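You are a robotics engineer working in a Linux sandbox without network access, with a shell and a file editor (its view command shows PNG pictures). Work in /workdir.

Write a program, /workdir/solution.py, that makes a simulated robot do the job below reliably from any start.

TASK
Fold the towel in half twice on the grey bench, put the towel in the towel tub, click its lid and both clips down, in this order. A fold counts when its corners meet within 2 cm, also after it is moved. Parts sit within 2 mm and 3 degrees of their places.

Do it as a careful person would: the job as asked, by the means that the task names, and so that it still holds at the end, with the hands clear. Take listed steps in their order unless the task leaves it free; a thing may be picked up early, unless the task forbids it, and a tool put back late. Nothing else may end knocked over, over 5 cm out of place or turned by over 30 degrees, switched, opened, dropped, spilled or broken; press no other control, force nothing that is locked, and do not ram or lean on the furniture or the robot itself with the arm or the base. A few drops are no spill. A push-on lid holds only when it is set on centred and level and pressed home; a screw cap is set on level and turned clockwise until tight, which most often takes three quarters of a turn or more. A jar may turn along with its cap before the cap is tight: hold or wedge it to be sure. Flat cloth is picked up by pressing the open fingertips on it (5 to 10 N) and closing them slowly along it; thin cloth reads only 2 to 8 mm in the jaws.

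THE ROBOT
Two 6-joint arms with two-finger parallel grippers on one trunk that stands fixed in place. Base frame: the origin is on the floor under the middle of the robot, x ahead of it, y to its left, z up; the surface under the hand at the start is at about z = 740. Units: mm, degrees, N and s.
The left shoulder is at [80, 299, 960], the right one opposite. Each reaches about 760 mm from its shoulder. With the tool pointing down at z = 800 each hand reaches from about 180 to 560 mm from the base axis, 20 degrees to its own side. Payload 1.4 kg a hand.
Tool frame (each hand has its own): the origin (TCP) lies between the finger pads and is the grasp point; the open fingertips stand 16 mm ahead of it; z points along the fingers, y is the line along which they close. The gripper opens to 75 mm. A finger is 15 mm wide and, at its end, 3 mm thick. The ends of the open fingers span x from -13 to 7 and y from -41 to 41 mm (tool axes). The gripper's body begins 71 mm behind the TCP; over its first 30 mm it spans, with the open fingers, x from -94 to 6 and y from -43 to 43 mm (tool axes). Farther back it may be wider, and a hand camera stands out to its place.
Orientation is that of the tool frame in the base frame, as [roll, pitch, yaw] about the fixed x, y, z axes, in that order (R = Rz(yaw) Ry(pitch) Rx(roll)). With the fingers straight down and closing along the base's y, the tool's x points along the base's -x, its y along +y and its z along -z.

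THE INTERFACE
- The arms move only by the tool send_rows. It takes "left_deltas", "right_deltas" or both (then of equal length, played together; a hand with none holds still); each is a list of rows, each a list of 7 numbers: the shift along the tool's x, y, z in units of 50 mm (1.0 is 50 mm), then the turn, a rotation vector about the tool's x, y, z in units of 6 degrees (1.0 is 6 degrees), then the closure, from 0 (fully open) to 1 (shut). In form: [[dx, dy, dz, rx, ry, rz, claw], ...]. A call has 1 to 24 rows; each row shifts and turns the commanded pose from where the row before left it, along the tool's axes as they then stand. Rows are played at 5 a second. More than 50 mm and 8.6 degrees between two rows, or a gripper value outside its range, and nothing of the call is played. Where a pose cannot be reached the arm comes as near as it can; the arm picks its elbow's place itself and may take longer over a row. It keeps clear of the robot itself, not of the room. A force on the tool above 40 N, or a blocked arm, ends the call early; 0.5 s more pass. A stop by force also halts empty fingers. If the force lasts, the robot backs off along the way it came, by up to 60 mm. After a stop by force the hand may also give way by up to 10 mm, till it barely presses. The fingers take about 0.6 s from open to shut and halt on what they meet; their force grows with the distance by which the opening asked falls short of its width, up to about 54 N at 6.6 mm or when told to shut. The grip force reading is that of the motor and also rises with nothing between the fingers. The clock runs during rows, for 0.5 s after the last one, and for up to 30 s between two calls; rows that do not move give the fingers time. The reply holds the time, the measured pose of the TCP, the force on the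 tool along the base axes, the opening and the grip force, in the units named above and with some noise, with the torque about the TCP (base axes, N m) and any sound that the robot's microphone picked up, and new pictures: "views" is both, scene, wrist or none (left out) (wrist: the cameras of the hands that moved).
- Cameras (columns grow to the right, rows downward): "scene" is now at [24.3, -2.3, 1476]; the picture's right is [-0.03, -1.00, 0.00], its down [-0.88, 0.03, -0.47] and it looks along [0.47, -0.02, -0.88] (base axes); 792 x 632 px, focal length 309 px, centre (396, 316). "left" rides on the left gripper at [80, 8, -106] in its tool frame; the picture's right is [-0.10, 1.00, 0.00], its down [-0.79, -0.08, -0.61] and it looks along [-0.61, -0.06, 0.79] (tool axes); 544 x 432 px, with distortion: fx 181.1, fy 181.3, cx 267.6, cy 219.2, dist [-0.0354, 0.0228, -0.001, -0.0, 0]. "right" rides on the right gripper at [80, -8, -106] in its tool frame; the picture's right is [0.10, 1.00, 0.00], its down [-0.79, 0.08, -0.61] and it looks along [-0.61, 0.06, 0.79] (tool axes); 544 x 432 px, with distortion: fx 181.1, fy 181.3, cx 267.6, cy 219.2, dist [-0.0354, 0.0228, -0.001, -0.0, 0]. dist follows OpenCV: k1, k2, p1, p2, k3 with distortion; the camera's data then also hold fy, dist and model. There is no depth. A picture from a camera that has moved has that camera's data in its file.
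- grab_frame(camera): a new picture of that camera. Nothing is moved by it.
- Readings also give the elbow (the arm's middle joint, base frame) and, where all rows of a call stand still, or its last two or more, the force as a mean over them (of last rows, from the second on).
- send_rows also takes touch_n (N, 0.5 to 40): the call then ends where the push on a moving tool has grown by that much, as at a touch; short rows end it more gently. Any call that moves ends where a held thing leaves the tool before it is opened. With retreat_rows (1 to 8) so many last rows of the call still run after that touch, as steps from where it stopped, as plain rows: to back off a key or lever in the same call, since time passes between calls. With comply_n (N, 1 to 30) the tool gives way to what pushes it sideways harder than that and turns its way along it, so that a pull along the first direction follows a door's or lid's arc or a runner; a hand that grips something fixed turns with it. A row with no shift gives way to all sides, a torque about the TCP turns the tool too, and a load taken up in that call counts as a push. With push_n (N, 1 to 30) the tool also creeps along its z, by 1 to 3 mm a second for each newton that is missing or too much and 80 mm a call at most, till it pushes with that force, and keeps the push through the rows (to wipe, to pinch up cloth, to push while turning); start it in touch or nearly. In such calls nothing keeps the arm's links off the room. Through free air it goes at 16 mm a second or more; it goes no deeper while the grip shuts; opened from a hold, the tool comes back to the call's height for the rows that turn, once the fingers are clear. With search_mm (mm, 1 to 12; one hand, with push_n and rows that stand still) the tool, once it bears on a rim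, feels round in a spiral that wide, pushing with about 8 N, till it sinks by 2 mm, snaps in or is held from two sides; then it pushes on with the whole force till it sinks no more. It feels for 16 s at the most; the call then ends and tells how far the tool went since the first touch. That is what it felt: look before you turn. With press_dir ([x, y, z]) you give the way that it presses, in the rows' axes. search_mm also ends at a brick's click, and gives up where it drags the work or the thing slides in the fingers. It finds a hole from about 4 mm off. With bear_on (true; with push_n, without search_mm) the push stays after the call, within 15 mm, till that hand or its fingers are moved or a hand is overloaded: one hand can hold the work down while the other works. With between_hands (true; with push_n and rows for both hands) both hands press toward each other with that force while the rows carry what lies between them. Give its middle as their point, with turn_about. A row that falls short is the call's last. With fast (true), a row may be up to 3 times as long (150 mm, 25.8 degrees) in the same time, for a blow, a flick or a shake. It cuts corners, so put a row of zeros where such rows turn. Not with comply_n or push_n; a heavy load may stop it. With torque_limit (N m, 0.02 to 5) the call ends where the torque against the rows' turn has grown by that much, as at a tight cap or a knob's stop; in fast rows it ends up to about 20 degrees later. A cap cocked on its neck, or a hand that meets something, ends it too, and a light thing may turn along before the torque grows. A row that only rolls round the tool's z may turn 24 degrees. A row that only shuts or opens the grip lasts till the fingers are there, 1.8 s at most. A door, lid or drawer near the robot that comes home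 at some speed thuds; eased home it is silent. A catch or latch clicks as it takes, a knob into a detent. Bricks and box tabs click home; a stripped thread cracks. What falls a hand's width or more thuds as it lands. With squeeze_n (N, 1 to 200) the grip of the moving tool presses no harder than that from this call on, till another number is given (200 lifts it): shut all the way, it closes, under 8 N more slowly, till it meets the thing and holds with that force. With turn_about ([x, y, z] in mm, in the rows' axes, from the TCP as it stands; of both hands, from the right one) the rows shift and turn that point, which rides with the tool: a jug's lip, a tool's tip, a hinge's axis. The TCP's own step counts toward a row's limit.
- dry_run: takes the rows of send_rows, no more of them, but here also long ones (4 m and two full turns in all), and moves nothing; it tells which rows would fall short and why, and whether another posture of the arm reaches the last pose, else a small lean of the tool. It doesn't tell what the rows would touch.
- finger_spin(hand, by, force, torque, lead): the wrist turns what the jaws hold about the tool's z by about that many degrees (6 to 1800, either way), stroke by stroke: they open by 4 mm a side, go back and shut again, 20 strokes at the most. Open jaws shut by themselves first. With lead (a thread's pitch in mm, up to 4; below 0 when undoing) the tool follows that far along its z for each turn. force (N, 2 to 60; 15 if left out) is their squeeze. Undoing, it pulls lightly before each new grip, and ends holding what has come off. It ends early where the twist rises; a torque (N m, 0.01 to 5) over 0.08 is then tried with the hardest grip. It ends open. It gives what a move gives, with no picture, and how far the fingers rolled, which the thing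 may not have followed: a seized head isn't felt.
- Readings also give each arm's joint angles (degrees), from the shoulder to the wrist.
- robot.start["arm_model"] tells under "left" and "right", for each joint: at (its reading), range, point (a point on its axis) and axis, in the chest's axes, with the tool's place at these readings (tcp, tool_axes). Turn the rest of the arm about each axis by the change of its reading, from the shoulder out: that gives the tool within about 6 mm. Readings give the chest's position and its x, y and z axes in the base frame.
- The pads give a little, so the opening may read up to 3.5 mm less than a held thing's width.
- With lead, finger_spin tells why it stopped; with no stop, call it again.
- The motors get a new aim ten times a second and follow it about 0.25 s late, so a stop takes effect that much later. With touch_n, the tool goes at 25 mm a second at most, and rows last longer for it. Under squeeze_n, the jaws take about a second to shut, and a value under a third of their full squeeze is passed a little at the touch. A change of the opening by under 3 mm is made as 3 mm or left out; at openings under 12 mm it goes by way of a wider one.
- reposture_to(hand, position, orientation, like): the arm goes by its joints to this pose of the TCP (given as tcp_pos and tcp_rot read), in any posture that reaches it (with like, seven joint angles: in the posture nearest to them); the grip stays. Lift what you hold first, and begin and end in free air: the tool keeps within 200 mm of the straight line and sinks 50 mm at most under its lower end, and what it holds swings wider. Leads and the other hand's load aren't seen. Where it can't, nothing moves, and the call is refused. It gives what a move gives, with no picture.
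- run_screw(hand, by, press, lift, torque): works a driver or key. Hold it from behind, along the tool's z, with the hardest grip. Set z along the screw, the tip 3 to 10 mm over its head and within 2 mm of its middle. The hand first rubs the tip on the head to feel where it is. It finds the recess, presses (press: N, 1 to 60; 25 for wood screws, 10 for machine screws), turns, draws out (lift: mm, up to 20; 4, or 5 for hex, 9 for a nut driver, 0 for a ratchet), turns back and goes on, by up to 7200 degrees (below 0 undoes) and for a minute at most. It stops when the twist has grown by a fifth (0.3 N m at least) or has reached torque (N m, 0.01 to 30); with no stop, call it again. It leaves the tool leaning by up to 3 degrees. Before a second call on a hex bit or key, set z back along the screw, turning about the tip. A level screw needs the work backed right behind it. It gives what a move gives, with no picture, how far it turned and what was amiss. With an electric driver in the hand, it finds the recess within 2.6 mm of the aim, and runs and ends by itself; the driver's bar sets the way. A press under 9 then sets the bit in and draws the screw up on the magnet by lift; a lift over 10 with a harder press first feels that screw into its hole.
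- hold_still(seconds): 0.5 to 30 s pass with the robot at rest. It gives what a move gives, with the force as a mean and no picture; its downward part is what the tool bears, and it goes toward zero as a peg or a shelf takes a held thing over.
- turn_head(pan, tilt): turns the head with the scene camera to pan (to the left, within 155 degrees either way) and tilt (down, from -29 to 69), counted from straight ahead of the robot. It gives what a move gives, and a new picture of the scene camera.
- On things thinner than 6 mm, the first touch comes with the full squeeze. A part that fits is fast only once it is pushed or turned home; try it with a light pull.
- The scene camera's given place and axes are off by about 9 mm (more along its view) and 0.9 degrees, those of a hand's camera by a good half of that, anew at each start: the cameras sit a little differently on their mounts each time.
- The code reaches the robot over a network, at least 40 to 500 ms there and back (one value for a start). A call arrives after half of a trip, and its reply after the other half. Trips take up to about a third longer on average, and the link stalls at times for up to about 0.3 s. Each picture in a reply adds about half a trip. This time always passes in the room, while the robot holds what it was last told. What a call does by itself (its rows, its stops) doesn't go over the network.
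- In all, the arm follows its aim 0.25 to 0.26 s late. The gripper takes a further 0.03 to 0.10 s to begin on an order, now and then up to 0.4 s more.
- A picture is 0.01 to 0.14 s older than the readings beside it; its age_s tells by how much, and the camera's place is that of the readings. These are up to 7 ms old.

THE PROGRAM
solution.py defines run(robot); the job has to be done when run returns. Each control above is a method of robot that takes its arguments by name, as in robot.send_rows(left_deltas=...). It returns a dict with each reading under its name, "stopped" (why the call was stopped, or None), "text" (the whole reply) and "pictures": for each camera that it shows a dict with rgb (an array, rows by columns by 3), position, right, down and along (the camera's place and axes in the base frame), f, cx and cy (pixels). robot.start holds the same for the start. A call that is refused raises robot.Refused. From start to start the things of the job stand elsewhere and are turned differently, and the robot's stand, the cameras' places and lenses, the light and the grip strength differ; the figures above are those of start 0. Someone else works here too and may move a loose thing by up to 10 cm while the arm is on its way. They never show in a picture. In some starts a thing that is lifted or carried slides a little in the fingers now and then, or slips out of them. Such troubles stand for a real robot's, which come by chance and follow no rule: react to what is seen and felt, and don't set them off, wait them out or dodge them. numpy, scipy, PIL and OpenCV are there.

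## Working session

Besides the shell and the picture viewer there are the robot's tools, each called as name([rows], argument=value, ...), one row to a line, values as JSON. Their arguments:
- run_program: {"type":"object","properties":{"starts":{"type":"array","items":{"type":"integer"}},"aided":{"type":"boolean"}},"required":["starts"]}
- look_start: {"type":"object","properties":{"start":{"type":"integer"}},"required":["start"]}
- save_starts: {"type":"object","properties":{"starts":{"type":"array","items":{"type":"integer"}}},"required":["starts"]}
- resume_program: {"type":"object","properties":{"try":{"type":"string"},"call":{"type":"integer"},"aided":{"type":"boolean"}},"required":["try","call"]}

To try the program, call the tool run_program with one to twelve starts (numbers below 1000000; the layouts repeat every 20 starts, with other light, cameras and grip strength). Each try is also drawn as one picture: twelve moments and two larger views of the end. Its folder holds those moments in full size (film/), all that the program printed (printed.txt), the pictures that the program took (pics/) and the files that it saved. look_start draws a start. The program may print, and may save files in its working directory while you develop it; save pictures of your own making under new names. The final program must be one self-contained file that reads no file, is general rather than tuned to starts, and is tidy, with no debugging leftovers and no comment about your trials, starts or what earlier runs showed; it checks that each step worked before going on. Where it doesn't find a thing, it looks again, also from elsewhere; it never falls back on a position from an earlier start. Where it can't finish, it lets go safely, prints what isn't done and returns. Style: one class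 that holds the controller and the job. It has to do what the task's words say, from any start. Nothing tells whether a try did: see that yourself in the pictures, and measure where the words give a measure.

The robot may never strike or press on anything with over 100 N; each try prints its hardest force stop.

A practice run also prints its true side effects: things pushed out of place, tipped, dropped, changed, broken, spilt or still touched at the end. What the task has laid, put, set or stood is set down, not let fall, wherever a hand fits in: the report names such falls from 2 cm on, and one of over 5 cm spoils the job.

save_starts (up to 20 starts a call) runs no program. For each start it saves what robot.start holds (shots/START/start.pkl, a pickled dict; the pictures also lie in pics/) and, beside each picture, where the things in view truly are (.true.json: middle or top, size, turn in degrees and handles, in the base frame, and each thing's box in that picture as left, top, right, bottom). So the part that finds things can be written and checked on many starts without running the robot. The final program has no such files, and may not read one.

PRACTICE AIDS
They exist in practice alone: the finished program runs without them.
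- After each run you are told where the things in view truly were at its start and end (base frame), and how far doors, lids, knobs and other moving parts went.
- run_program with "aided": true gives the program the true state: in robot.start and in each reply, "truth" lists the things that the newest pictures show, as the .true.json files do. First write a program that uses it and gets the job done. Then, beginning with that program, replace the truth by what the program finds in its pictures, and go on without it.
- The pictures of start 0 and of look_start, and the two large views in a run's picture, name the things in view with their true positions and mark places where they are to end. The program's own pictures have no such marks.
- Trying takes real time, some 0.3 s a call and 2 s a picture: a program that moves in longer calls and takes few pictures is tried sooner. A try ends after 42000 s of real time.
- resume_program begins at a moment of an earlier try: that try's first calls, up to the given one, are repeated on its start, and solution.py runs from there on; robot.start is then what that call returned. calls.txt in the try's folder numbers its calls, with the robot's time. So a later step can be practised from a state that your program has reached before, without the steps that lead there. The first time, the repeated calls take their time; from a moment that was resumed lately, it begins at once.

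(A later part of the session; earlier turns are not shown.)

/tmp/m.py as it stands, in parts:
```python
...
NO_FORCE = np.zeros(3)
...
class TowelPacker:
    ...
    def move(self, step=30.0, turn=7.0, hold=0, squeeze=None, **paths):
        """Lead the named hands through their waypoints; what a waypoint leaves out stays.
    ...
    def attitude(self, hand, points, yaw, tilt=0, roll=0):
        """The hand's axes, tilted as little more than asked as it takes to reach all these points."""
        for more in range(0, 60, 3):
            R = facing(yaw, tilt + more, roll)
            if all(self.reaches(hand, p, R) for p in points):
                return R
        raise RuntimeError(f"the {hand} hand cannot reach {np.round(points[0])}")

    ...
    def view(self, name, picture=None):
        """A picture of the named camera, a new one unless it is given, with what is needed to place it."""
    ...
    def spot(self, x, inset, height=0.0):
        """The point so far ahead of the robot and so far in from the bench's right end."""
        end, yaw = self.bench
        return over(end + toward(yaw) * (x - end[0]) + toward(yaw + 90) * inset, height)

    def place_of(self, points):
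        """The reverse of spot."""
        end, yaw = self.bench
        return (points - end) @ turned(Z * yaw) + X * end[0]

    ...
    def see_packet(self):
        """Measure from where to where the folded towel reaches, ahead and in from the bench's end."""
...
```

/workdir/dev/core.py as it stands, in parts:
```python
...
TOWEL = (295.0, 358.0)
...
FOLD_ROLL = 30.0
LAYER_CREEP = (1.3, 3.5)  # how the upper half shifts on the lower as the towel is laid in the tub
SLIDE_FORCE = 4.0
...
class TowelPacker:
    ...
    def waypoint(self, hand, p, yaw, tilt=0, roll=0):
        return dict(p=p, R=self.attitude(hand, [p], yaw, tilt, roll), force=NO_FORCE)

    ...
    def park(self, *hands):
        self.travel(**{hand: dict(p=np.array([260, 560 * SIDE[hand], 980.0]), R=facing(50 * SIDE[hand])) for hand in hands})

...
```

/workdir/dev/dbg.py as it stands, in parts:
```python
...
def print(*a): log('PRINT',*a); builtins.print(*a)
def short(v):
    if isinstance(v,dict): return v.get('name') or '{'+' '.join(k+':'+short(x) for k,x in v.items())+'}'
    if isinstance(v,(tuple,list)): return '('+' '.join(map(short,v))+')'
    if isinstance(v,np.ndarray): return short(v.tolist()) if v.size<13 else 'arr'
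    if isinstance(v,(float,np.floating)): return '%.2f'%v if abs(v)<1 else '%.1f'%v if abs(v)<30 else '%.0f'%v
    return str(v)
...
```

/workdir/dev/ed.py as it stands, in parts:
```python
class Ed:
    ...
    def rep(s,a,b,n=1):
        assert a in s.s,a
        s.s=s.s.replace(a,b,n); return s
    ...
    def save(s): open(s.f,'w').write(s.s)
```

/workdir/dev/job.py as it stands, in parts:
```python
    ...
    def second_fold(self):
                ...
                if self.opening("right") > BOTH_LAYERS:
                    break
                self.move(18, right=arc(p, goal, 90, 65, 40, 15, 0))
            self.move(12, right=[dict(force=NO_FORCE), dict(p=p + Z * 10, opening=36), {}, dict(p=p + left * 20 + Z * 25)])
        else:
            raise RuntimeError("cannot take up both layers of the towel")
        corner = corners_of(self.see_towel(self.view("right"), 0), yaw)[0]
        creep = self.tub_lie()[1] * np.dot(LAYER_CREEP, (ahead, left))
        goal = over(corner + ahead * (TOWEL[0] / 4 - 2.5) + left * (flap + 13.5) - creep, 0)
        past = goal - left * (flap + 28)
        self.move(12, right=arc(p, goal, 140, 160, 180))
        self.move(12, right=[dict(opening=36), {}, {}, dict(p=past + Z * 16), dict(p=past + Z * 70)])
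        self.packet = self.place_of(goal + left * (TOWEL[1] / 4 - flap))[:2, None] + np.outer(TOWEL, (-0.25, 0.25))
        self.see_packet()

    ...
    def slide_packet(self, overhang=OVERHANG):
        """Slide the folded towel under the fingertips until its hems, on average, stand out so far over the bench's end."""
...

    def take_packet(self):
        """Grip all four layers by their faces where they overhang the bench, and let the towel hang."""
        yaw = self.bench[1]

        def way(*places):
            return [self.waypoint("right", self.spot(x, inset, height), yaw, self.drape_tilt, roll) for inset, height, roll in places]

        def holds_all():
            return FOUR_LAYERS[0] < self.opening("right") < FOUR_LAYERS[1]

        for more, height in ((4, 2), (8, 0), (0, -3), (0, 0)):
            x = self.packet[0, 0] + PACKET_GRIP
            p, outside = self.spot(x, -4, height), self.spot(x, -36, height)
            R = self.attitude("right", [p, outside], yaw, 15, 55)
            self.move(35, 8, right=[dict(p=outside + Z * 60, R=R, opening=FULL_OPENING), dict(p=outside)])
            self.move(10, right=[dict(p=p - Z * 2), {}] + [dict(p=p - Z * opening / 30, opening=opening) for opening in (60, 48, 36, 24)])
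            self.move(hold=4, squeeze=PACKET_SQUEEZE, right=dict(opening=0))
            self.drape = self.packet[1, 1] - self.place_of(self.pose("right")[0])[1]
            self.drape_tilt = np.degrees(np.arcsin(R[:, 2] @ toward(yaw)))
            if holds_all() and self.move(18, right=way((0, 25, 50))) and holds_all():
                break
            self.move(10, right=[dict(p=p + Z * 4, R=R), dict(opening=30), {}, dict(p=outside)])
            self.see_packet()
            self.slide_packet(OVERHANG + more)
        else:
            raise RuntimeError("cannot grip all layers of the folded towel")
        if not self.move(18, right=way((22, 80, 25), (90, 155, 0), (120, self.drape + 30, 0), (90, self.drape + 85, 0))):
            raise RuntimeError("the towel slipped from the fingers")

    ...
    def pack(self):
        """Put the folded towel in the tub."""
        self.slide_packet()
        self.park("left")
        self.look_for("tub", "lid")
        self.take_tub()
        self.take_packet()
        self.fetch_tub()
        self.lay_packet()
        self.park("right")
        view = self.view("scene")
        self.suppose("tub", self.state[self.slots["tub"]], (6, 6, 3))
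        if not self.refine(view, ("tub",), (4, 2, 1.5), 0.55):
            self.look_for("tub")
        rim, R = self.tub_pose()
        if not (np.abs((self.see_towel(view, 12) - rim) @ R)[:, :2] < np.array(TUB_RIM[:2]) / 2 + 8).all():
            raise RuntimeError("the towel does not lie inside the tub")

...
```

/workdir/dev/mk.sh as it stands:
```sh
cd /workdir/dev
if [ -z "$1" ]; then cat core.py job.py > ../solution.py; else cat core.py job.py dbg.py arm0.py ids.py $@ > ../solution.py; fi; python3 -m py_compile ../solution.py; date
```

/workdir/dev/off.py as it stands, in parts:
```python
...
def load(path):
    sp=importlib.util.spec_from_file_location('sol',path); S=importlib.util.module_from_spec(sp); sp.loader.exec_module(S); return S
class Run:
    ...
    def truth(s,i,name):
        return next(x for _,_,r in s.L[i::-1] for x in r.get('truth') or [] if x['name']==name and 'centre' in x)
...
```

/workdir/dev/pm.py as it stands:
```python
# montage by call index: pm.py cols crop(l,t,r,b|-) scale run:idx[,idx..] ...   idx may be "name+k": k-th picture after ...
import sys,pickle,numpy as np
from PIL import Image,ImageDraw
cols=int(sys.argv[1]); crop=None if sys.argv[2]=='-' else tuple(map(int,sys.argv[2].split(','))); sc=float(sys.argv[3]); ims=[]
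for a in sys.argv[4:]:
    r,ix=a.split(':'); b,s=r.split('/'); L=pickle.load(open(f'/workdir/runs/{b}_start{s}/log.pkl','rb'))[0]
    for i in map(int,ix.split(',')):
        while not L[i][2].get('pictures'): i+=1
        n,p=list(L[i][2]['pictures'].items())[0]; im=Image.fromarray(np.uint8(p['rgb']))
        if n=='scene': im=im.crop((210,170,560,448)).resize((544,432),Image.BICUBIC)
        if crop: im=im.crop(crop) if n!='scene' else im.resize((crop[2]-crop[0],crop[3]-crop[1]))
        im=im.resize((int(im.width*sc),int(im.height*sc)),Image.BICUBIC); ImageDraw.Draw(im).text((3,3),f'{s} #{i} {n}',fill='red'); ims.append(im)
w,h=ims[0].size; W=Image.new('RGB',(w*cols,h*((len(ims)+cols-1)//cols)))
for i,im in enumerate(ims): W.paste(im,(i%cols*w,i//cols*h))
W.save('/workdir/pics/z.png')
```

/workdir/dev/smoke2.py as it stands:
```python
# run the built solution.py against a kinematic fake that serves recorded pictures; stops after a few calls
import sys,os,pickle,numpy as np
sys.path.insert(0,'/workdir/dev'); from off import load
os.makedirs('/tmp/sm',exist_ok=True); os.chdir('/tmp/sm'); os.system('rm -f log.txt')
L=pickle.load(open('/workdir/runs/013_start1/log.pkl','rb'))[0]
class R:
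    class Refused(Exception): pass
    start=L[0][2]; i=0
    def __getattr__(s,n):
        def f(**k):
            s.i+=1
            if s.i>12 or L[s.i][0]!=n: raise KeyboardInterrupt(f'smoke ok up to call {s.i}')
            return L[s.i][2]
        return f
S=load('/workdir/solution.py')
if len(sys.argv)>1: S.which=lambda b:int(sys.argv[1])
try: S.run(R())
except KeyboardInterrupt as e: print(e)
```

View /workdir/runs/030_start1000/film.png

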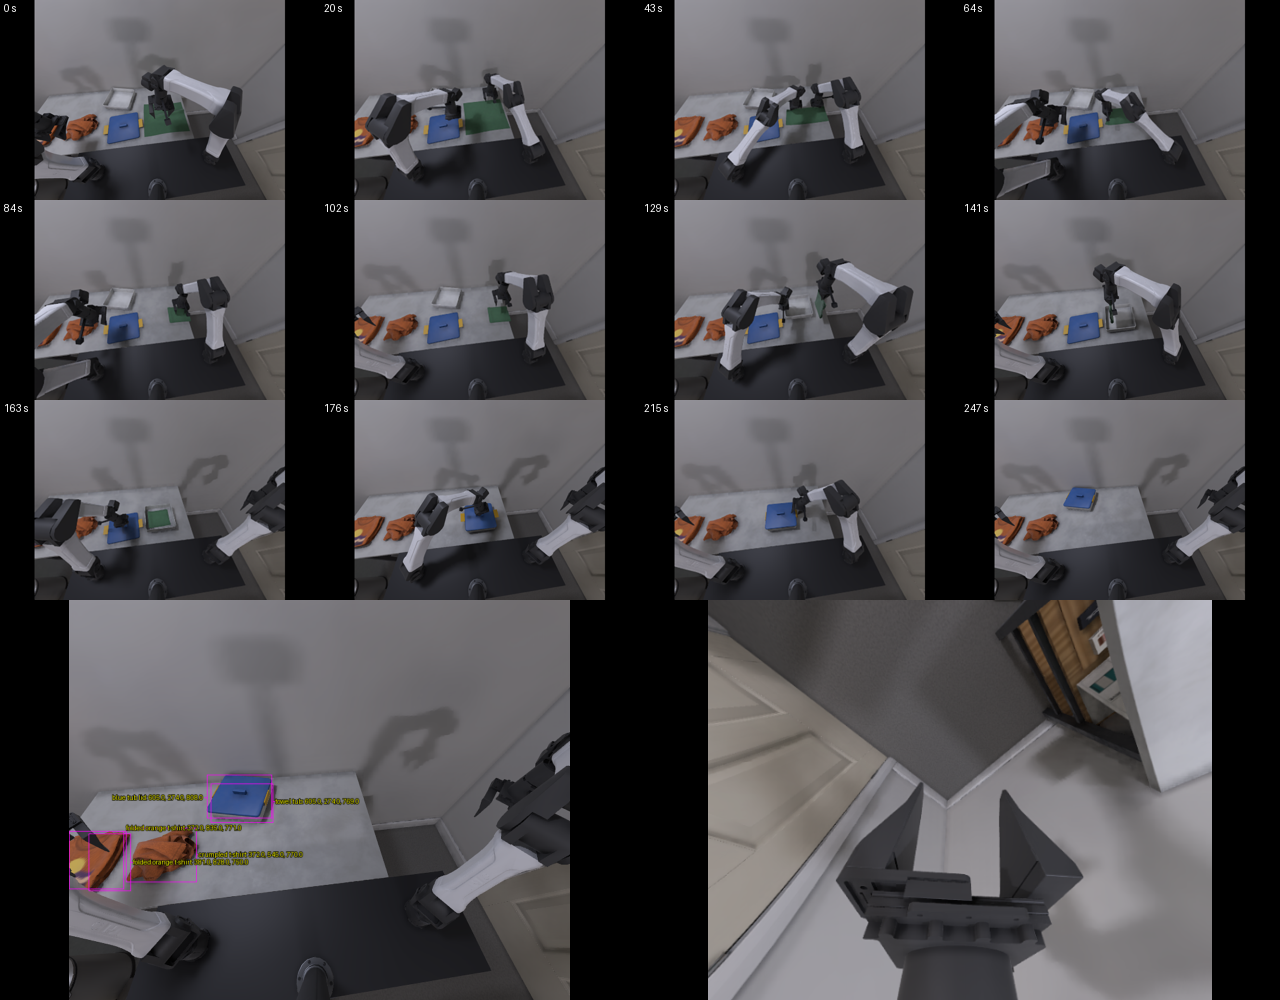

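```bash
cd /workdir/dev; cat > bm.py <<'E'
# corner spreads on the bench: after the second fold, and after sliding
import sys,re,glob,pickle,numpy as np
from scipy.spatial.distance import pdist
for b in sys.argv[1:]:
  for d in sorted(glob.glob(f'/workdir/runs/{b}_start*'),key=lambda d:int(d.split('start')[1])):
    s=d.split('start')[1]
    L=pickle.load(open(d+'/log.pkl','rb'))[0]; txt=open(d+'/log.txt').read()
    def C(i): return np.array(next(x for _,_,r in L[i::-1] for x in r.get('truth') or [] if x['name']=='towel')['own_corners'])
    ix=[int(m) for m in re.findall(r'#(\d+) t\d+ r\d+ see_packet ',txt)]
    if not ix: continue
    o=f'{b} {s:>4}'
    for i in (ix[0],ix[-1],len(L)-1):
        c=C(i); o+=' | all %2d xy %2d pairs %2d z %s'%(pdist(c).max(),pdist(c[:,:2]).max(),max(np.linalg.norm(c[a]-c[b]) for a,b in((0,1),(2,3),(0,3),(1,2))),' '.join('%2d'%(c[k,2]-740) for k in (1,0,3,2)))
    print(o)
E
python3 bm.py 025 028 029
```

```text
025   63 | all 11 xy  7 pairs 11 z  1  6  7 12 | all 12 xy  7 pairs 12 z -1  3  5 11 | all 11 xy  9 pairs 11 z  5 11 12 13
025   66 | all 31 xy 12 pairs 31 z -24 -22 -11  6 | all 15 xy  8 pairs 15 z -4 -2  3 11 | all 14 xy 14 pairs 12 z 11  9  7  5
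025   67 | all 17 xy  9 pairs 17 z -8 -4 -1  9 | all 12 xy  8 pairs 12 z -2  2  4  9 | all 11 xy 10 pairs  9 z 11  8  7  5
025   68 | all 14 xy  8 pairs 14 z -2  3  4 11 | all 14 xy  8 pairs 14 z -2  3  4 11 | all 20 xy 20 pairs 20 z 11  8  6  5
025   69 | all 19 xy 11 pairs 19 z -2  2  5 15 | all 19 xy 11 pairs 19 z -2  2  5 15 | all 18 xy 18 pairs 17 z  5  9 10 12
025   71 | all 14 xy  8 pairs 14 z  1  5  6 15 | all 15 xy  8 pairs 15 z -3  1  4 12 | all 15 xy 14 pairs 14 z 13  8  7  5
025   72 | all 15 xy 14 pairs 15 z  0  4  5 10 | all 15 xy 14 pairs 15 z -1  3  5  8 | all 12 xy 12 pairs 11 z  5 10 10 11
025   74 | all 16 xy  9 pairs 16 z -2  3  7 14 | all 16 xy  9 pairs 16 z -2  3  7 14 | all 12 xy 11 pairs 10 z 11  7  6  5
025   75 | all 17 xy 11 pairs 17 z  1  7  7 18 | all 20 xy 10 pairs 20 z -3  4  4 17 | all 12 xy 11 pairs 11 z 12  7  7  5
025   77 | all 16 xy  8 pairs 16 z -2  3  5 14 | all 16 xy  8 pairs 16 z -2  3  5 14 | all  9 xy  7 pairs  7 z  5  9 11 12
028   78 | all 17 xy  8 pairs 17 z -7 -2  2 10 | all 12 xy  8 pairs 12 z  1  7  8 13 | all 14 xy 14 pairs 14 z  5 13 11 12
028   79 | all 18 xy  5 pairs 18 z -10 -6 -2  8 | all 10 xy  5 pairs 10 z -2  3  5  8 | all  9 xy  7 pairs  9 z  5  9 10 12
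028   80 | all 29 xy 14 pairs 29 z -26 -24 -13  0 | all 17 xy  7 pairs 17 z -3  2  4 14 | all 11 xy 11 pairs 11 z  5  9 10 11
028   82 | all 33 xy 12 pairs 33 z -25 -22 -16  6 | all 17 xy  6 pairs 17 z -3  1  6 14 | all 11 xy 10 pairs 11 z  5  9 11 12
028   83 | all 21 xy  6 pairs 21 z -13 -10 -7  8 | all 13 xy  5 pairs 13 z -2  2  4 11 | all  9 xy  9 pairs  9 z  5 10 11 12
028   85 | all 11 xy 10 pairs  9 z  1  3  5  9 | all 13 xy 12 pairs 10 z -2  1  4  6 | all 21 xy 21 pairs 19 z 11  8  7  5
028   87 | all 36 xy 15 pairs 36 z -25 -24 -5  9 | all 19 xy 10 pairs 19 z -5 -1  5 12 | all 13 xy 12 pairs 11 z 10  8  7  5
028   90 | all 17 xy 12 pairs 17 z  1  5  5 17 | all 19 xy 11 pairs 19 z -2  2  4 16 | all 11 xy 11 pairs 10 z  5  9 10 11
028   96 | all 17 xy  7 pairs 17 z -2  2  5 15 | all 16 xy  7 pairs 16 z -3  1  3 13 | all  8 xy  5 pairs  8 z  5 10 11 12
028   97 | all 33 xy 10 pairs 33 z -25 -21 -15  7 | all 15 xy  7 pairs 15 z -3  3  4 12 | all 13 xy 13 pairs 13 z  5  9  9 11
028   99 | all 12 xy  8 pairs 12 z  1  6  6 13 | all 11 xy  8 pairs 11 z -2  2  5  9 | all  8 xy  7 pairs  7 z  5  9 11 12
029   81 | all 19 xy 11 pairs 19 z -1  3  5 18 | all 19 xy 11 pairs 19 z -1  3  5 18 | all 11 xy 11 pairs  9 z  5 10 10 11
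029   84 | all 15 xy  7 pairs 15 z  1  5  7 16 | all 17 xy  7 pairs 17 z -2  2  4 15 | all  7 xy  4 pairs  7 z  5  9 10 12
029   86 | all 31 xy 16 pairs 31 z -27 -25 -19  0 | all 17 xy  8 pairs 17 z -4  1  4 13 | all 11 xy 10 pairs 11 z 11  8  7  5
029   88 | all 14 xy 10 pairs 14 z  1  6  5 13 | all 13 xy  9 pairs 13 z -1  3  4 11 | all 11 xy 11 pairs 10 z 10  7  7  5
029   89 | all 23 xy 22 pairs 23 z  1  4  9 16 | all 26 xy 18 pairs 26 z -6 -4 -6 13 | all 19 xy 18 pairs 19 z  5  7 10 11
029   91 | all 16 xy  7 pairs 16 z -5 -2  2 11 | all 13 xy  7 pairs 13 z -2  2  5 11 | all 13 xy 12 pairs 12 z 11  8  7  5
029   92 | all 14 xy 11 pairs 14 z  1  6  6 14 | all  9 xy  9 pairs  9 z  1  6  6  9 | all 13 xy 12 pairs 10 z  5  8 10 11
029   93 | all 20 xy 15 pairs 20 z  1  6  6 17 | all 18 xy 15 pairs 18 z -2  3  5 12 | all 18 xy 18 pairs 18 z 10  7  7  5
029   94 | all 17 xy 10 pairs 17 z -1  4  8 15 | all 17 xy 10 pairs 17 z -1  4  8 15 | all 11 xy 10 pairs  9 z 11  8  6  5
029   95 | all 21 xy 14 pairs 19 z -31 -33 -28 -17 | all 13 xy 10 pairs 11 z -4 -1  4  7 | all  9 xy  8 pairs  8 z 12  8  7  5
029   98 | all 22 xy 12 pairs 20 z -1  3 18 19 | all 21 xy 11 pairs 21 z  1  5 20 22 | all  8 xy  7 pairs  8 z  5  8 10 11
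029  105 | all 11 xy 10 pairs 10 z  1  3  7  7 | all 11 xy  9 pairs  9 z -1  1  6  7 | all 13 xy 13 pairs 10 z 10  8  7  5
```

```bash
cd /workdir/dev; for s in 81 98 89 93; do grep -E "see_packet" ../runs/029_start$s/log.txt | cut -c1-40 | head -3; done; cat res.py; cat v1.py; cat dbg.py | head -70
```

```text
#32 t78 r1214 see_packet  r(423 -194 111
    see_packet ((330 483) (-23.4 160))(1
#32 t84 r1267 see_packet  r(419 -100 109
    see_packet ((326 485) (-38 152))(159
#36 t92 r1341 see_packet  r(424 -148 111
#62 t151 r2073 see_packet  r(413 -120 11
    see_packet ((317 478) (-29.0 168))(1
#66 t158 r2148 see_packet  r(416 -178 10
#34 t92 r1331 see_packet  r(425 -149 111
    see_packet ((327 484) (-6.2 179))(15
#38 t100 r1382 see_packet  r(426 -174 11
# res.py RUN CALL trial.py : debug build that restores the controller's state at that call and runs trial(s)
import sys,pickle,base64,zlib,os
run,call,f=sys.argv[1],int(sys.argv[2]),sys.argv[3]
L,snaps=pickle.load(open(f'/workdir/runs/{run}/log.pkl','rb')); k=max(k for k in snaps if k<=call)
open('/tmp/snap.py','w').write("import base64,zlib\nSNAP=%r\ndef variant(b):\n    b.__dict__.update(pickle.loads(zlib.decompress(base64.b64decode(SNAP)))); Exp.run=trial\n"%base64.b64encode(zlib.compress(snaps[k])))
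os.system(f'sh /workdir/dev/mk.sh {f} /tmp/snap.py')
def variant(b):
    Exp.EXTRA={'lay_packet':['right']}


import pickle,time,builtins,traceback,sys
np.set_printoptions(precision=1,suppress=True,linewidth=200)
def log(*a):
    with open('log.txt','a') as f: builtins.print(*a,file=f)
def print(*a): log('PRINT',*a); builtins.print(*a)
def short(v):
    if isinstance(v,dict): return v.get('name') or '{'+' '.join(k+':'+short(x) for k,x in v.items())+'}'
    if isinstance(v,(tuple,list)): return '('+' '.join(map(short,v))+')'
    if isinstance(v,np.ndarray): return short(v.tolist()) if v.size<13 else 'arr'
    if isinstance(v,(float,np.floating)): return '%.2f'%v if abs(v)<1 else '%.1f'%v if abs(v)<30 else '%.0f'%v
    return str(v)
class Rec:
    def __init__(s,r): s.r=r; s.start=dict(r.start); s.start.setdefault('arm_model',ARM0); s.Refused=r.Refused; s.log=[('start',{},s.start)]; s.truth={}; s.note(s.start)
    def note(s,r):
        for x in r.get('truth') or []: s.truth[x['name']]=x
    def __getattr__(s,n):
        def f(**k):
            r=getattr(s.r,n)(**k); s.log.append((n,k,r)); s.note(r)
            e=[l[:150].replace('; the commanded pose is now the measured one','').replace(', approached as far as the arm can','') for l in r['text'].split('\n') if not l.startswith(('left_','right_','chest','t:','head','stops so')) and 'joints allow' not in l]
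            if any(e) and n!='grab_frame': log('   >>',len(s.log)-1,e)
            return r
        return f
class Exp(TowelPacker):
    EXTRA={}
    def __init__(s,robot):
        super().__init__(Rec(robot)); s.t0=time.time(); s.snaps={}; s.last={}
    def tell(s):
        T=s.robot.truth; o={}
        if 'towel' in T:
            c=np.array(T['towel']['own_corners']); d=lambda i,j:int(np.linalg.norm(c[i]-c[j]))
            o['tw']='d %d %d %d %d x%d c0%s c3%s top %d'%(d(0,1),d(3,2),d(0,3),d(1,2),max(d(0,2),d(1,3)),short(c[0]),short(c[3]),T['towel']['top_z'])
        if 'towel tub' in T: t=T['towel tub']; o['tub']='tub'+short(t['centre']+[t['yaw'],t['tilt']])
        if all(k in T for k in('towel tub','blue tub lid','left tub clip','right tub clip')):
            l,a,c=[T[k] for k in('blue tub lid','left tub clip','right tub clip')]; m=(np.array(a['pivot'])+c['pivot'])/2; r=m-[*t['centre'][:2],799]
            o['lid']=('lid-tub'+short([*r,wrapped(l['yaw']-t['yaw'],180),l['tilt']]) if np.linalg.norm(r)<60 else 'lid'+short([*m,l['yaw'],l['tilt']]))+' clips %.0f %.0f'%(a['now'],c['now'])
        out=[v for k,v in o.items() if s.last.get(k)!=v]; s.last=o; return ' '.join(out)
    def move(s,*a,**k):
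        r=super().move(*a,**k); f=sys._getframe(1); hs=[h for h in HANDS if h in k]
        while f.f_code.co_name in('travel','g'): f=f.f_back
        name=f.f_code.co_name
        for c in s.EXTRA.get(name,()): s.robot.grab_frame(camera=c)
        s.snaps[len(s.robot.log)-1]=pickle.dumps({k:v for k,v in s.__dict__.items() if k not in('robot','reply','snaps','tracing','t0','last')})
        log('#%d t%.0f r%.0f %s'%(len(s.robot.log)-1,s.reply['t'],time.time()-s.t0,name),'' if r else 'LOST',*['%s%s e%.0f o%.1f'%(h[0],short(s.pose(h)[0]-Z*740),np.linalg.norm(s.pose(h)[0]-s.aim[h]['p']),s.opening(h)) for h in hs],'|',s.tell())
        return r
def wrap(n,show):
    def g(s,*a,**k):
        r=getattr(TowelPacker,n)(s,*a,**k); log('   ',n,show(s,a,r)); return r
    setattr(Exp,n,g)
wrap('refine',lambda s,a,r:short((a[0],a[1],r))+''.join(short(s.state[s.slots[t]]) for t in a[1] if t!='towel'))
wrap('see_pinch',lambda s,a,r:short((a[0],r,s.opening(a[0]))))
wrap('pinch_hem',lambda s,a,r:short(((r,0),s.opening('right'))))
wrap('see_side',lambda s,a,r:short((a[0],np.linalg.norm(r[0]-r[1]))))
wrap('towel_end',lambda s,a,r:short((a[0],r)))
wrap('find_bench_end',lambda s,a,r:short(s.bench))
wrap('see_packet',lambda s,a,r:short(s.packet)+short(np.ptp(s.packet,axis=1)))
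wrap('take_packet',lambda s,a,r:short((s.drape,s.drape_tilt)))
def run(robot):
    b=Exp(robot)
    try:
        variant(b); b.run()
        if b.robot.truth: b.robot.grab_frame(camera='scene'); b.last={}; log('END',b.tell())
    except Exception as e: log(traceback.format_exc()); print('CRASH',repr(e)[:200])
    finally: b.save()
Exp.save=lambda s:pickle.dump((s.robot.log,s.snaps),open('log.pkl','wb'))
```

```bash
cd /workdir/dev; python3 pm.py 3 130,40,410,260 1.7 029/81:32 029/98:36 029/89:62 029/93:34 029/84:32 029/94:32
```

```text
(no output)
```

View /workdir/pics/z.png

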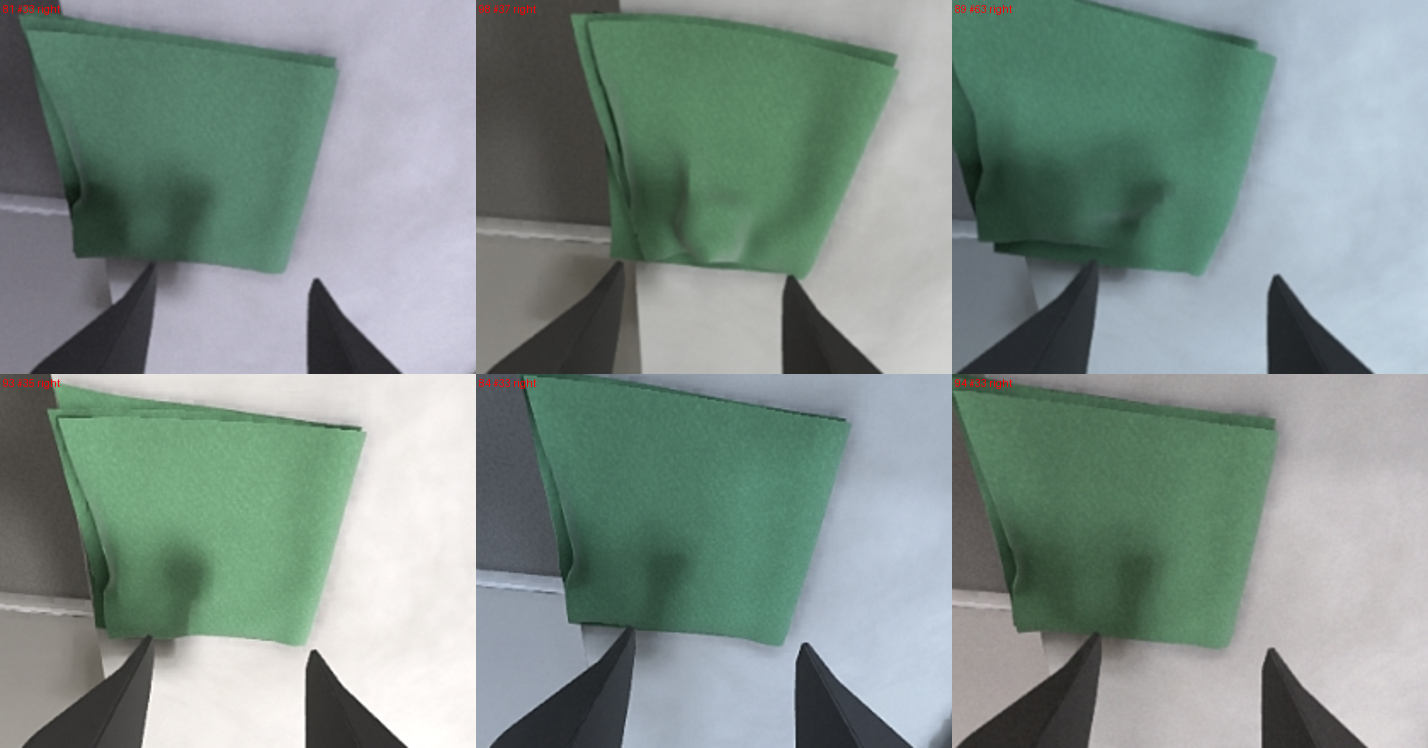

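```bash
cd /workdir/dev; cat > t_pat.py <<'E'

def corners(s):
    from scipy.spatial.distance import pdist
    c=np.array(s.robot.truth['towel']['own_corners'])
    return 'all %.0f xy %.0f z %s'%(pdist(c).max(),pdist(c[:,:2]).max(),short(c[[1,0,3,2],2]-740))+' at '+short(np.round(s.place_of(c)[[1,0,3,2],:2]).astype(int))
def trial(s):
    s.see_packet(); print('before',corners(s),short(s.packet))
    for dx,ins in((22,18),):
        p=s.spot(s.packet[0,0]+dx,ins,6); R=s.attitude('right',[p],s.bench[1])
        s.move(20,right=[dict(p=p+Z*50,R=R,opening=20),dict(p=p+Z*20)])
        s.move(6,hold=2,right=[dict(p=p),dict(force=-Z*4)]); s.view('right'); print('press',corners(s))
        s.move(10,right=[dict(force=NO_FORCE),dict(p=p+Z*40)]); s.view('right'); print('after',corners(s))
    s.see_packet(); print('end',corners(s),short(s.packet))
E
python3 res.py 029_start98 36 t_pat.py
```

```text
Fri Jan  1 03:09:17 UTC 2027
```

resume_program(try="029_start98", call=36, aided=true)

```text
start 98: the program ran to its end; ended at 105 s after 10 calls; force stops 0; side effects: none; picture: runs/031_start98/film.png
truly, at the start (base frame, mm): towel middle [460.0, -4.0, 742.0], its own corners [[305.0, -170.0, 743.0], [585.0, -190.0, 741.0], [621.0, 160.0, 741.0], [327.0, 182.0, 741.0]], 94% lying open; grey bench top [519.0, 450.0, 740.0], turned -90.0 degrees; towel tub top [646.0, 409.0, 744.0], turned -101.0 degrees; towel tub middle [646.0, 409.0, 769.0], turned -101.0 degrees; blue tub lid middle [390.0, 349.0, 758.0], turned -89.0 degrees; left tub clip middle [388.0, 482.0, 754.0], turned to 99.9 degrees (shut 0.0, open 100.0); crumpled t-shirt middle [422.0, 645.0, 770.0], its own corners (two of the hem, then the upper outer ends) [[345.0, 665.0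, 742.0], [411.0, 616.0, 744.0], [410.0, 559.0, 741.0], [367.0, 734.0, 741.0]], the middle of its top edge [521.0, 620.0, 749.0], 18% lying open; right tub clip middle [392.0, 216.0, 754.0], turned to 99.9 degrees (shut 0.0, open 100.0)
truly, at the end (base frame, mm): towel middle [397.0, -131.0, 746.0], its own corners [[324.0, -213.0, 745.0], [329.0, -209.0, 741.0], [328.0, -215.0, 754.0], [327.0, -222.0, 753.0]], 26% lying open; grey bench top [519.0, 450.0, 740.0], turned -90.0 degrees; towel tub top [646.0, 409.0, 744.0], turned -101.0 degrees; towel tub middle [646.0, 409.0, 769.0], turned -101.0 degrees; blue tub lid middle [390.0, 349.0, 758.0], turned -89.0 degrees; right tub clip middle [392.0, 216.0, 754.0], turned to 99.9 degrees (shut 0.0, open 100.0); left tub clip middle [388.0, 482.0, 754.0], turned to 99.9 degrees (shut 0.0, open 100.0); crumpled t-shirt middle [422.0, 645.0, 770.0], its own corners (two of the hem, then the upper outer ends) [[345.0, 665.0, 742.0], [411.0, 616.0, 744.0], [410.0, 559.0, 741.0], [367.0, 734.0, 741.0]], the middle of its top edge [521.0, 620.0, 749.0], 18% lying open
truly, parts that move: left tub clip turns from 0 (shut) to 100 (open) degrees: 99.9 at the start, 99.9 to 99.9 on the way, 99.9 at the end; right tub clip turns from 0 (shut) to 100 (open) degrees: 99.9 at the start, 99.9 to 99.9 on the way, 99.9 at the end
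before all 22 xy 11 z (1.0 5.0 20.0 22.0) at ((329 -5) (324 -9) (328 -16) (330 -7)) ((325 484) (-27.6 160))
press all 16 xy 14 z (0.00 2.0 6.0 6.0) at ((329 -5) (324 -9) (326 -19) (328 -12))
after all 18 xy 13 z (1.0 5.0 13.0 14.0) at ((329 -5) (324 -9) (327 -18) (328 -11))
end all 18 xy 13 z (1.0 5.0 13.0 14.0) at ((329 -5) (324 -9) (327 -18) (328 -11)) ((324 485) (-26.8 161))
```

```bash
cd /workdir/dev; cp clean_030.py ../solution.py; cat > st.py <<'E'
# statistics of the corners (layers bottom..top) relative to layer 2, in the packet's frame, on the bench and at the end
import sys,re,glob,pickle,numpy as np
from scipy.spatial.distance import pdist
np.set_printoptions(precision=1,suppress=True,linewidth=200)
rows=[]
for b in sys.argv[1:]:
  for d in sorted(glob.glob(f'/workdir/runs/{b}_start*'),key=lambda d:int(d.split('start')[1])):
    s=int(d.split('start')[1])
    L=pickle.load(open(d+'/log.pkl','rb'))[0]; txt=open(d+'/log.txt').read()
    def T(i,n='towel'): return next(x for _,_,r in L[i::-1] for x in r.get('truth') or [] if x['name']==n)
    def I(n): return [int(m) for m in re.findall(r'#(\d+) t\d+ r\d+ %s '%n,txt)]
    if not I('lay_packet'): continue
    o=[]
    for i in (I('see_packet')[-1],I('lay_packet')[-1]):
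        c=np.array(T(i)['own_corners'])[[1,0,3,2],:2]; c=c-c[1]
        if o:
            y=T(i,'towel tub')['yaw']; l=(y-45+90)%180-90+45; a=np.radians(l-90 if l>45 else l+90); c=c@np.array([[np.cos(a),-np.sin(a)],[np.sin(a),np.cos(a)]])
        o.append(c)
    rows.append((s,l>45,*o))
pickle.dump(rows,open('/tmp/st.pkl','wb'))
for lie in (True,False):
    r=[x for x in rows if x[1]==lie]; print('across' if lie else 'along',len(r))
    for k,n in ((2,'bench'),(3,'end')):
        a=np.array([x[k] for x in r]); a=np.c_[a[:,0],a[:,2],a[:,3]-a[:,2],(a[:,2]+a[:,3]-a[:,0])/2]
        print(' ',n,'L1-L2, L3-L2, L4-L3, halves: mean',a.mean(0),'sd',a.std(0))
    if not lie:
        for x in r: print('   ',x[0],x[2][[0,2,3]].ravel(),x[3][[0,2,3]].ravel(),round(pdist(x[3]).max()))
E
python3 st.py 025 028 029
```

```text
across 18
  bench L1-L2, L3-L2, L4-L3, halves: mean [ 4.2  2.6  1.6 -2.6  3.3  6.7  1.1 -0.6] sd [1.2 1.  2.9 3.6 1.9 3.1 3.6 2.9]
  end L1-L2, L3-L2, L4-L3, halves: mean [ 3.2  1.3 -0.2  3.3  2.7  4.4 -0.4  4.9] sd [2.  2.2 3.  4.4 2.4 3.3 3.9 3.8]
along 15
  bench L1-L2, L3-L2, L4-L3, halves: mean [ 4.8  3.3  2.1 -1.3  4.   5.9  1.7  0. ] sd [1.3 1.3 4.5 2.6 1.5 1.3 4.6 2.4]
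  end L1-L2, L3-L2, L4-L3, halves: mean [ 6.2 -2.8  0.8  7.4  2.3 -1.5 -1.2  8. ] sd [1.7 2.1 5.2 3.8 1.4 1.6 5.1 3.4]
    66 [ 5.  2. -3.  1.  2.  6.] [ 7. -2. -4.  7. -0.  6.] 14
    67 [ 5.  4. -3.  3.  1.  7.] [ 4.1 -4.9 -5.   1.9 -2.   1. ] 11
    68 [ 3.  2.  3. -6.  8. -2.] [ 4.9 -3.1  1.2 14.   5.3 15.9] 19
    71 [ 5.  6.  1. -1.  5.  6.] [ 6. -6. -0.  5. -0.  4.] 13
    74 [ 7.  3.  4. -2.  9.  4.] [9. 0. 2. 9. 6. 8.] 11
    75 [ 5.  6.  3. -3.  9.  6.] [ 4.8 -7.2  2.1  3.9  5.1  1.8] 11
    85 [ 5.  2. -6. -4. -1.  1.] [  6.  -2. -11.  10.  -7.   9.] 21
    87 [ 6.  3. -4.  3. -2.  8.] [ 7. -2. -5.  2. -4. -0.] 13
    86 [5. 2. 4. 0. 6. 6.] [ 8. -1.  2.  6.  2.  6.] 9
    88 [ 3.  3.  6. -3.  9.  3.] [ 4.  -2.1  7.2  8.9  9.1  5.8] 11
    91 [3. 5. 3. 0. 6. 5.] [ 3.9 -5.1  1.1  6.   2.1  5. ] 11
    93 [ 3.  2. 12. -5. 15.  2.] [ 5.  -0.1 11.3 15.8 12.2 10.8] 19
    94 [4. 3. 3. 1. 7. 8.] [ 7. -2.  2.  6.  5.  5.] 9
    95 [ 6.  4.  7. -2.  9.  5.] [ 7.9 -3.1  5.1  5.9  6.   1.9] 9
    105 [ 7.  3.  1. -1.  8.  5.] [ 9.  -0.8  2.8  9.1  5.9  7.1] 12
```

```bash
cd /workdir/dev; python3 st.py 028 029 | grep -v "^    "; python3 - <<'E'
import pickle,numpy as np
from scipy.spatial.distance import pdist
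rows=pickle.load(open('/tmp/st.pkl','rb')); rng=np.random.default_rng(0)
for lie in (True,False):
    r=[x for x in rows if x[1]==lie]; N=rng.normal(0,2.5,(200,2))
    print('across' if lie else 'along')
    for dy in (-6,-4,-2,0,2,4,6):
        line=[]
        for dx in (-3,-1.5,0,1.5):
            fb=fe=0
            for x in r:
                for n in N:
                    b=np.c_[x[2],[0,4,6,13]].astype(float); e=np.c_[x[3]*[1,1 if lie else -1],[5,9,10,11]].astype(float)
                    b[2:,:2]+=n+(dx,dy); e[2:,:2]+=n+(dx,dy); fb+=pdist(b).max()>20; fe+=pdist(e).max()>20
            line.append('%4.1f/%4.1f'%(fb/len(r)/2,fe/len(r)/2))
        print('  dy',dy,*line)
E
```

```text
across 14
  bench L1-L2, L3-L2, L4-L3, halves: mean [ 4.2  2.5  1.5 -2.9  3.2  6.9  1.  -0.8] sd [1.1 1.1 2.4 3.7 2.  3.4 3.1 2.5]
  end L1-L2, L3-L2, L4-L3, halves: mean [ 3.4  0.9 -0.2  3.1  2.9  4.3 -0.5  4.8] sd [2.  2.3 2.3 4.3 2.6 3.6 3.5 3. ]
along 9
  bench L1-L2, L3-L2, L4-L3, halves: mean [ 4.7  3.   2.9 -1.2  3.4  6.   2.3  0.3] sd [1.4 0.9 5.2 2.4 1.6 0.8 5.3 2.2]
  end L1-L2, L3-L2, L4-L3, halves: mean [ 6.4 -2.   1.7  7.7  1.8 -2.1 -0.6  7.7] sd [1.7 1.4 6.2 3.6 1.2 1.5 6.1 3. ]
across
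  dy -6  9.8/ 4.9  9.2/ 3.9  8.8/ 2.4  9.1/ 1.1
  dy -4  7.5/ 5.1  6.9/ 3.6  6.2/ 2.2  6.2/ 0.9
  dy -2  5.9/ 5.7  5.4/ 4.1  4.8/ 2.7  4.2/ 1.5
  dy 0  4.8/ 6.5  3.5/ 5.2  2.7/ 3.7  2.1/ 2.2
  dy 2  3.8/ 7.4  2.2/ 6.8  1.6/ 5.5  1.3/ 4.5
  dy 4  4.1/ 9.8  2.6/ 9.5  1.8/ 9.0  2.2/ 8.9
  dy 6  6.5/15.5  5.1/15.1  4.8/15.5  5.7/16.4
along
  dy -6  6.3/38.1  4.6/33.8  4.9/31.7  6.5/30.3
  dy -4  3.6/26.7  2.5/24.7  3.0/23.3  4.6/22.7
  dy -2  2.7/19.4  1.7/18.1  2.1/17.9  3.8/17.1
  dy 0  2.6/14.2  1.4/13.4  2.2/12.8  4.0/12.3
  dy 2  3.1/11.3  2.2/10.0  3.1/ 8.8  5.2/ 8.4
  dy 4  5.1/ 9.8  4.8/ 7.5  5.6/ 6.0  7.8/ 4.4
  dy 6  9.5/ 8.7  9.4/ 6.4 11.9/ 4.1 16.0/ 2.8
```

```bash
cd /workdir/dev; cat f2.py; grep -n -A14 "second_fold " ../runs/029_start93/log.txt | cut -c1-170 | head -24
```

```text
# second fold table; prints pm args
import sys,re,glob,pickle,numpy as np
np.set_printoptions(precision=0,suppress=True,linewidth=200)
A=[[],[],[]]
for b in sys.argv[1:]:
  for d in sorted(glob.glob(f'/workdir/runs/{b}_start*'),key=lambda d:int(d.split('start')[1])):
    L=pickle.load(open(d+'/log.pkl','rb'))[0]; txt=open(d+'/log.txt').read(); s=d.split('start')[1]
    def C(i): return np.array(next(x for _,_,r in L[i::-1] for x in r.get('truth') or [] if x['name']=='towel')['own_corners']).astype(int)
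    def F(n): return [(int(m[0]),np.array(m[1:4],float),float(m[4])) for m in re.findall(r'#(\d+) t\d+ r\d+ %s +r\((\S+) (\S+) (\S+)\) e\d+ o(\S+)'%n,txt)]
    sf=F('second_fold')
    if len(sf)<3: continue
    pr,pi=F('press')[-1],F('pinch')[-1]; a,b_,c=sf[-3:]; c0,c1,c2,c3,c4=[C(x[0]) for x in(pr,pi,a,b_,c)]
    print(b,s,'hem',c0[2:,1]-int(pr[1][1]),'x',int(pr[1][0])-c0[3,0],'moved',(c1-c0)[[0,2,3],1],'o',pi[2],a[2],'mid',c2[2:,1]-int(a[1][1]),'end',c3[2:,1]-int(b_[1][1]),c3[2:,2]-740,'z %.0f'%b_[1][2],'drag',(c4-c3)[0,1],'res',c4[2:,1]-c4[0,1],c4[2:,0]-c4[0,0])
    for k,x in enumerate((pi,a,c)): A[k].append(f'{b}/{s}:{x[0]}')
for k in range(3): open(f'/tmp/a{k}','w').write(' '.join(A[k]))
36:#25 t60 r813 second_fold  l(302 331 180) e2 o75.0 | 
37-#26 t64 r834 pinch_hem  r(401 91 54) e3 o51.0 | 
38-#28 t68 r880 press  r(401 86 8.1) e8 o50.8 | 
39-#29 t77 r1075 pinch  r(401 77 7.4) e10 o4.4 | d 6 7 355 356 x358 c0(324 -245 746) c3(328 110 741) top 762
40-    pinch_hem (((401 77 740) 0) 4.4)
41:#30 t82 r1197 second_fold  r(400 -123 109) e4 o4.2 | d 6 5 193 191 x194 c0(324 -245 746) c3(332 -90 861) top 865
42:#32 t86 r1270 second_fold  r(407 -209 14.2) e4 o4.1 | d 5 8 66 66 x67 c0(324 -242 746) c3(339 -183 773) top 778
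43:#33 t90 r1320 second_fold  r(404 -265 68) e3 o36.0 | d 5 14 12 20 x18 c0(322 -246 746) c3(333 -252 746) top 761
44-#34 t92 r1331 see_packet  r(425 -149 111) e2 o74.6 | 
45-    see_packet ((327 484) (-6.2 179))(157 185)
46-#36 t94 r1340 slide_packet  r(402 -183 23.5) e3 o74.6 | 
47-#37 t98 r1376 slide_packet  r(399 -203 27.9) e4 o74.6 | d 6 10 13 18 x17 c0(320 -267 743) c3(332 -272 745) top 760
48-#38 t100 r1382 see_packet  r(426 -174 110) e3 o74.6 | 
49-    see_packet ((325 482) (-25.5 159))(157 184)
50-#40 t104 r1390 park  l(260 559 241) e1 o75.0 | 
51-    refine (scene (tub) 0.88)(660 328 -6.9)
52-    refine (scene (lid) 0.80)(403 298 -0.01 -0.00 0.01 87)
53-#42 t108 r1403 take_tub  l(639 377 140) e7 o45.1 | 
54-    refine (left (tub) 0.66)(657 330 -6.6)
55-#44 t112 r1417 take_tub  l(642 436 36) e4 o2.6 | tub(643 324 769 -6.0 0)
56-#45 t115 r1431 take_packet  r(384 -293 3.1) e1 o74.6 | tub(643 324 769 -7.0 0)
57-#46 t118 r1450 take_packet  r(384 -260 0.34) e2 o23.6 | d 6 7 13 14 x15 c0(320 -267 742) c3(332 -272 745) top 759
```

```bash
cd /workdir/dev; cat > f6.py <<'E'
import sys,re,glob,pickle,numpy as np
np.set_printoptions(precision=1,suppress=True,linewidth=200)
R=[]
for b in sys.argv[1:]:
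  for d in sorted(glob.glob(f'/workdir/runs/{b}_start*'),key=lambda d:int(d.split('start')[1])):
    L=pickle.load(open(d+'/log.pkl','rb'))[0]; txt=open(d+'/log.txt').read(); s=int(d.split('start')[1])
    def T(i,n='towel'): return next(x for _,_,r in L[i::-1] for x in r.get('truth') or [] if x['name']==n)
    def C(i): return np.array(T(i)['own_corners'],float)
    def F(n): return [(int(m[0]),np.array(m[1:4],float),float(m[4])) for m in re.findall(r'#(\d+) t\d+ r\d+ %s +r\((\S+) (\S+) (\S+)\) e\d+ o(\S+)'%n,txt)]
    sf=F('second_fold')
    if len(sf)<3: continue
    pi=F('pinch')[-1]; a,b_,c=sf[-3:]; c1,c2,c3,c4,c5=[C(x[0]) for x in(pi,a,b_,c,F('see_packet')[-1])]
    be=T(0,'grey bench'); end=(be.get('top') or be['centre'])[1]-655
    h=(c5[2]+c5[3]-c5[0]-c5[1])/2
    R.append([s%20 in(5,6,7,8,11,13,14,15),s,pi[1][0]-c1[3,0],a[1][0]-c2[3,0],b_[1][0]-c2[0,0],b_[1][0]-c3[3,0],c4[3,0]-c3[3,0],c4[0,0]-c2[0,0],h[0],c2[0,1]-end,c2[0,2]-740,c2[3,1]-a[1][1],b_[1][1]-c2[0,1],c4[3,1]-b_[1][1],c4[0,1]-c2[0,1],h[1]])
R=np.array(sorted(R)); print('lie s | x: pinch-c3, mid-c3, goal-c0, goal-c3, c3 brush, c0 moved, RES | y: c0 inset, c0 z, flap, goal-c0, c3-goal, c0 moved, RES')
for r in R: print(' '.join('%4.0f'%v for v in r))
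np.save('/tmp/R.npy',R)
E
python3 f6.py 028 029
```

```text
lie s | x: pinch-c3, mid-c3, goal-c0, goal-c3, c3 brush, c0 moved, RES | y: c0 inset, c0 z, flap, goal-c0, c3-goal, c0 moved, RES
   0   78   67   55   75   56  -21   -3    1    9    7   31   40  -74  -32    0
   0   79   59   57   65   59   -7   -1   -2   16    6   32   32  -68  -35    2
   0   80   59   59   71   64   -4    1    2   16    6   29   40  -79  -31    2
   0   81   61   63   75   66   -5    0    4   14    6   28   35  -64  -27    0
   0   82   66   66   76   70   -7   -2   -0    8    5   25   40  -67  -22    2
   0   83   65   66   79   72   -6   -1    0   17    6   28   40  -79  -38   -0
   0   84   72   69   77   75   -5   -2   -0   13    6   33   34  -47  -12   -0
   0   89   48   27   85   44  -45   -4   -6   33    5   41   43  -93  -35   -6
   0   90   75   66   72   64   -3   -1    6    3    5   33   33  -41   -3   -2
   0   92   67   56   63   57   -1   -1    5   14    6   42   27  -43  -11   -3
   0   96   76   75   82   78   -4    1   -1    9    6   34   34  -56  -21    0
   0   97   58   53   59   54   -4    1    0   12    6   36   31  -62  -26    2
   0   98   68   58   77   61  -11    1    2   10    5   32   34  -67  -25   -4
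   0   99   64   60   66   60   -4    0    3   10    6   33   31  -45  -10   -2
   1   85   65   62   73   67  -12   -2   -6   11    6   33   40  -54  -10   -2
   1   86   62   65   76   70    5    7    2   14    6   30   42  -77  -31    2
   1   87   71   73   77   73   -6    0   -6    1    6   28   41  -65  -13    4
   1   88   69   67   79   70   -3    0    6   14    6   33   40  -47   -5   -2
   1   91   70   70   83   77   -2    1    3   11    5   26   44  -76  -32    0
   1   93   73   68   83   68   -6   -2   12   10    6   33   36  -43   -1   -2
   1   94   64   61   73   66   -2    2    3   16    5   30   42  -69  -28    3
   1   95   69   66   77   69    5    5    5   11    3   38   38  -72  -22   -0
   1  105   62   59   75   65  -13   -4    1   11    2   35   44  -51   -7    0
```

```bash
cd /workdir/dev; cat ed.py | head -20; python3 - <<'E'
from ed import Ed
Ed('job.py').rep('''    def take_packet(self):
''','''    def pat_corners(self):
        """Pat the layers together next to the four corners."""
        p = self.spot(self.packet[0, 0] + 22, 16, 6)
        self.move(20, right=[dict(self.waypoint("right", p + Z * 50, self.bench[1]), opening=20), dict(p=p + Z * 20)])
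        self.move(6, hold=2, right=[dict(p=p), dict(force=-Z * SLIDE_FORCE)])
        self.move(20, hold=2, right=[dict(force=NO_FORCE), dict(p=p + Z * 10), dict(p=p + Z * 100)])

    def take_packet(self):
''').rep('''        self.slide_packet()
        self.park("left")
''','''        self.slide_packet()
        self.pat_corners()
        self.park("left")
''').rep("ahead * (TOWEL[0] / 4 - 2.5) + left * (flap + 13.5)","ahead * (TOWEL[0] / 4 - 2.5) + left * (flap + 16.5)").save()
Ed('core.py').rep("LAYER_CREEP = (1.3, 3.5)","LAYER_CREEP = (0.8, 6.5)").save()
s=open('bm.py').read().replace("for i in (ix[0],ix[-1],len(L)-1):","pat=[int(m) for m in re.findall(r'#(\\d+) t\\d+ r\\d+ pat_corners ',txt)]\n    for i in (ix[-1],*pat[1:3],len(L)-1):").replace("' | all %2d xy %2d pairs %2d z %s'%(pdist(c).max(),pdist(c[:,:2]).max(),max(np.linalg.norm(c[a]-c[b]) for a,b in((0,1),(2,3),(0,3),(1,2))),","' | %2d xy %2d z %s'%(pdist(c).max(),pdist(c[:,:2]).max(),")
open('bm.py','w').write(s)
E
sh mk.sh v1.py; python3 smoke2.py | tail -3; python3 mock.py 0 3 5 9 2>&1 | tail -6 | cut -c1-200
```

```text
class Ed:
    def __init__(s,f): s.f='/workdir/dev/'+f; s.s=open(s.f).read()
    def rep(s,a,b,n=1):
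        assert a in s.s,a
        s.s=s.s.replace(a,b,n); return s
    def cut(s,a,b,new=''):
        i=s.s.index(a); j=s.s.index(b,i+1) if b else len(s.s); s.s=s.s[:i]+new+s.s[j:]; return s
    def save(s): open(s.f,'w').write(s.s)
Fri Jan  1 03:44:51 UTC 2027
smoke ok up to call 9
0 t228 home [-11.   0.] 0 ['lay_packet: T*[380. -65.] tilt 15/14', 'set_lid: lid [  0.  -0. -51.] 0']
3 t244 home [-11.   0.] 0 ['second_fold: jump left [480.7 -40.2 887.8] [ -1.4 -16.5  30.1 -13.4   2.4   5.7]', 'lay_packet: T*[ 399. -138.] tilt 15/14', 'set_lid: lid [ -0.   0. -51.] 0']
5 t239 home [-13.  -0.] 0 ['park: stand left [341.7 113.6 895.3]', 'lay_packet: T*[390. -30.] tilt 15/14', 'set_lid: lid [ -0.   0. -51.] -0']
9 t247 home [-12.  -0.] 0 ['lay_packet: T*[394. -30.] tilt 15/14', 'set_lid: lid [ -0.   0. -51.] 0']
```

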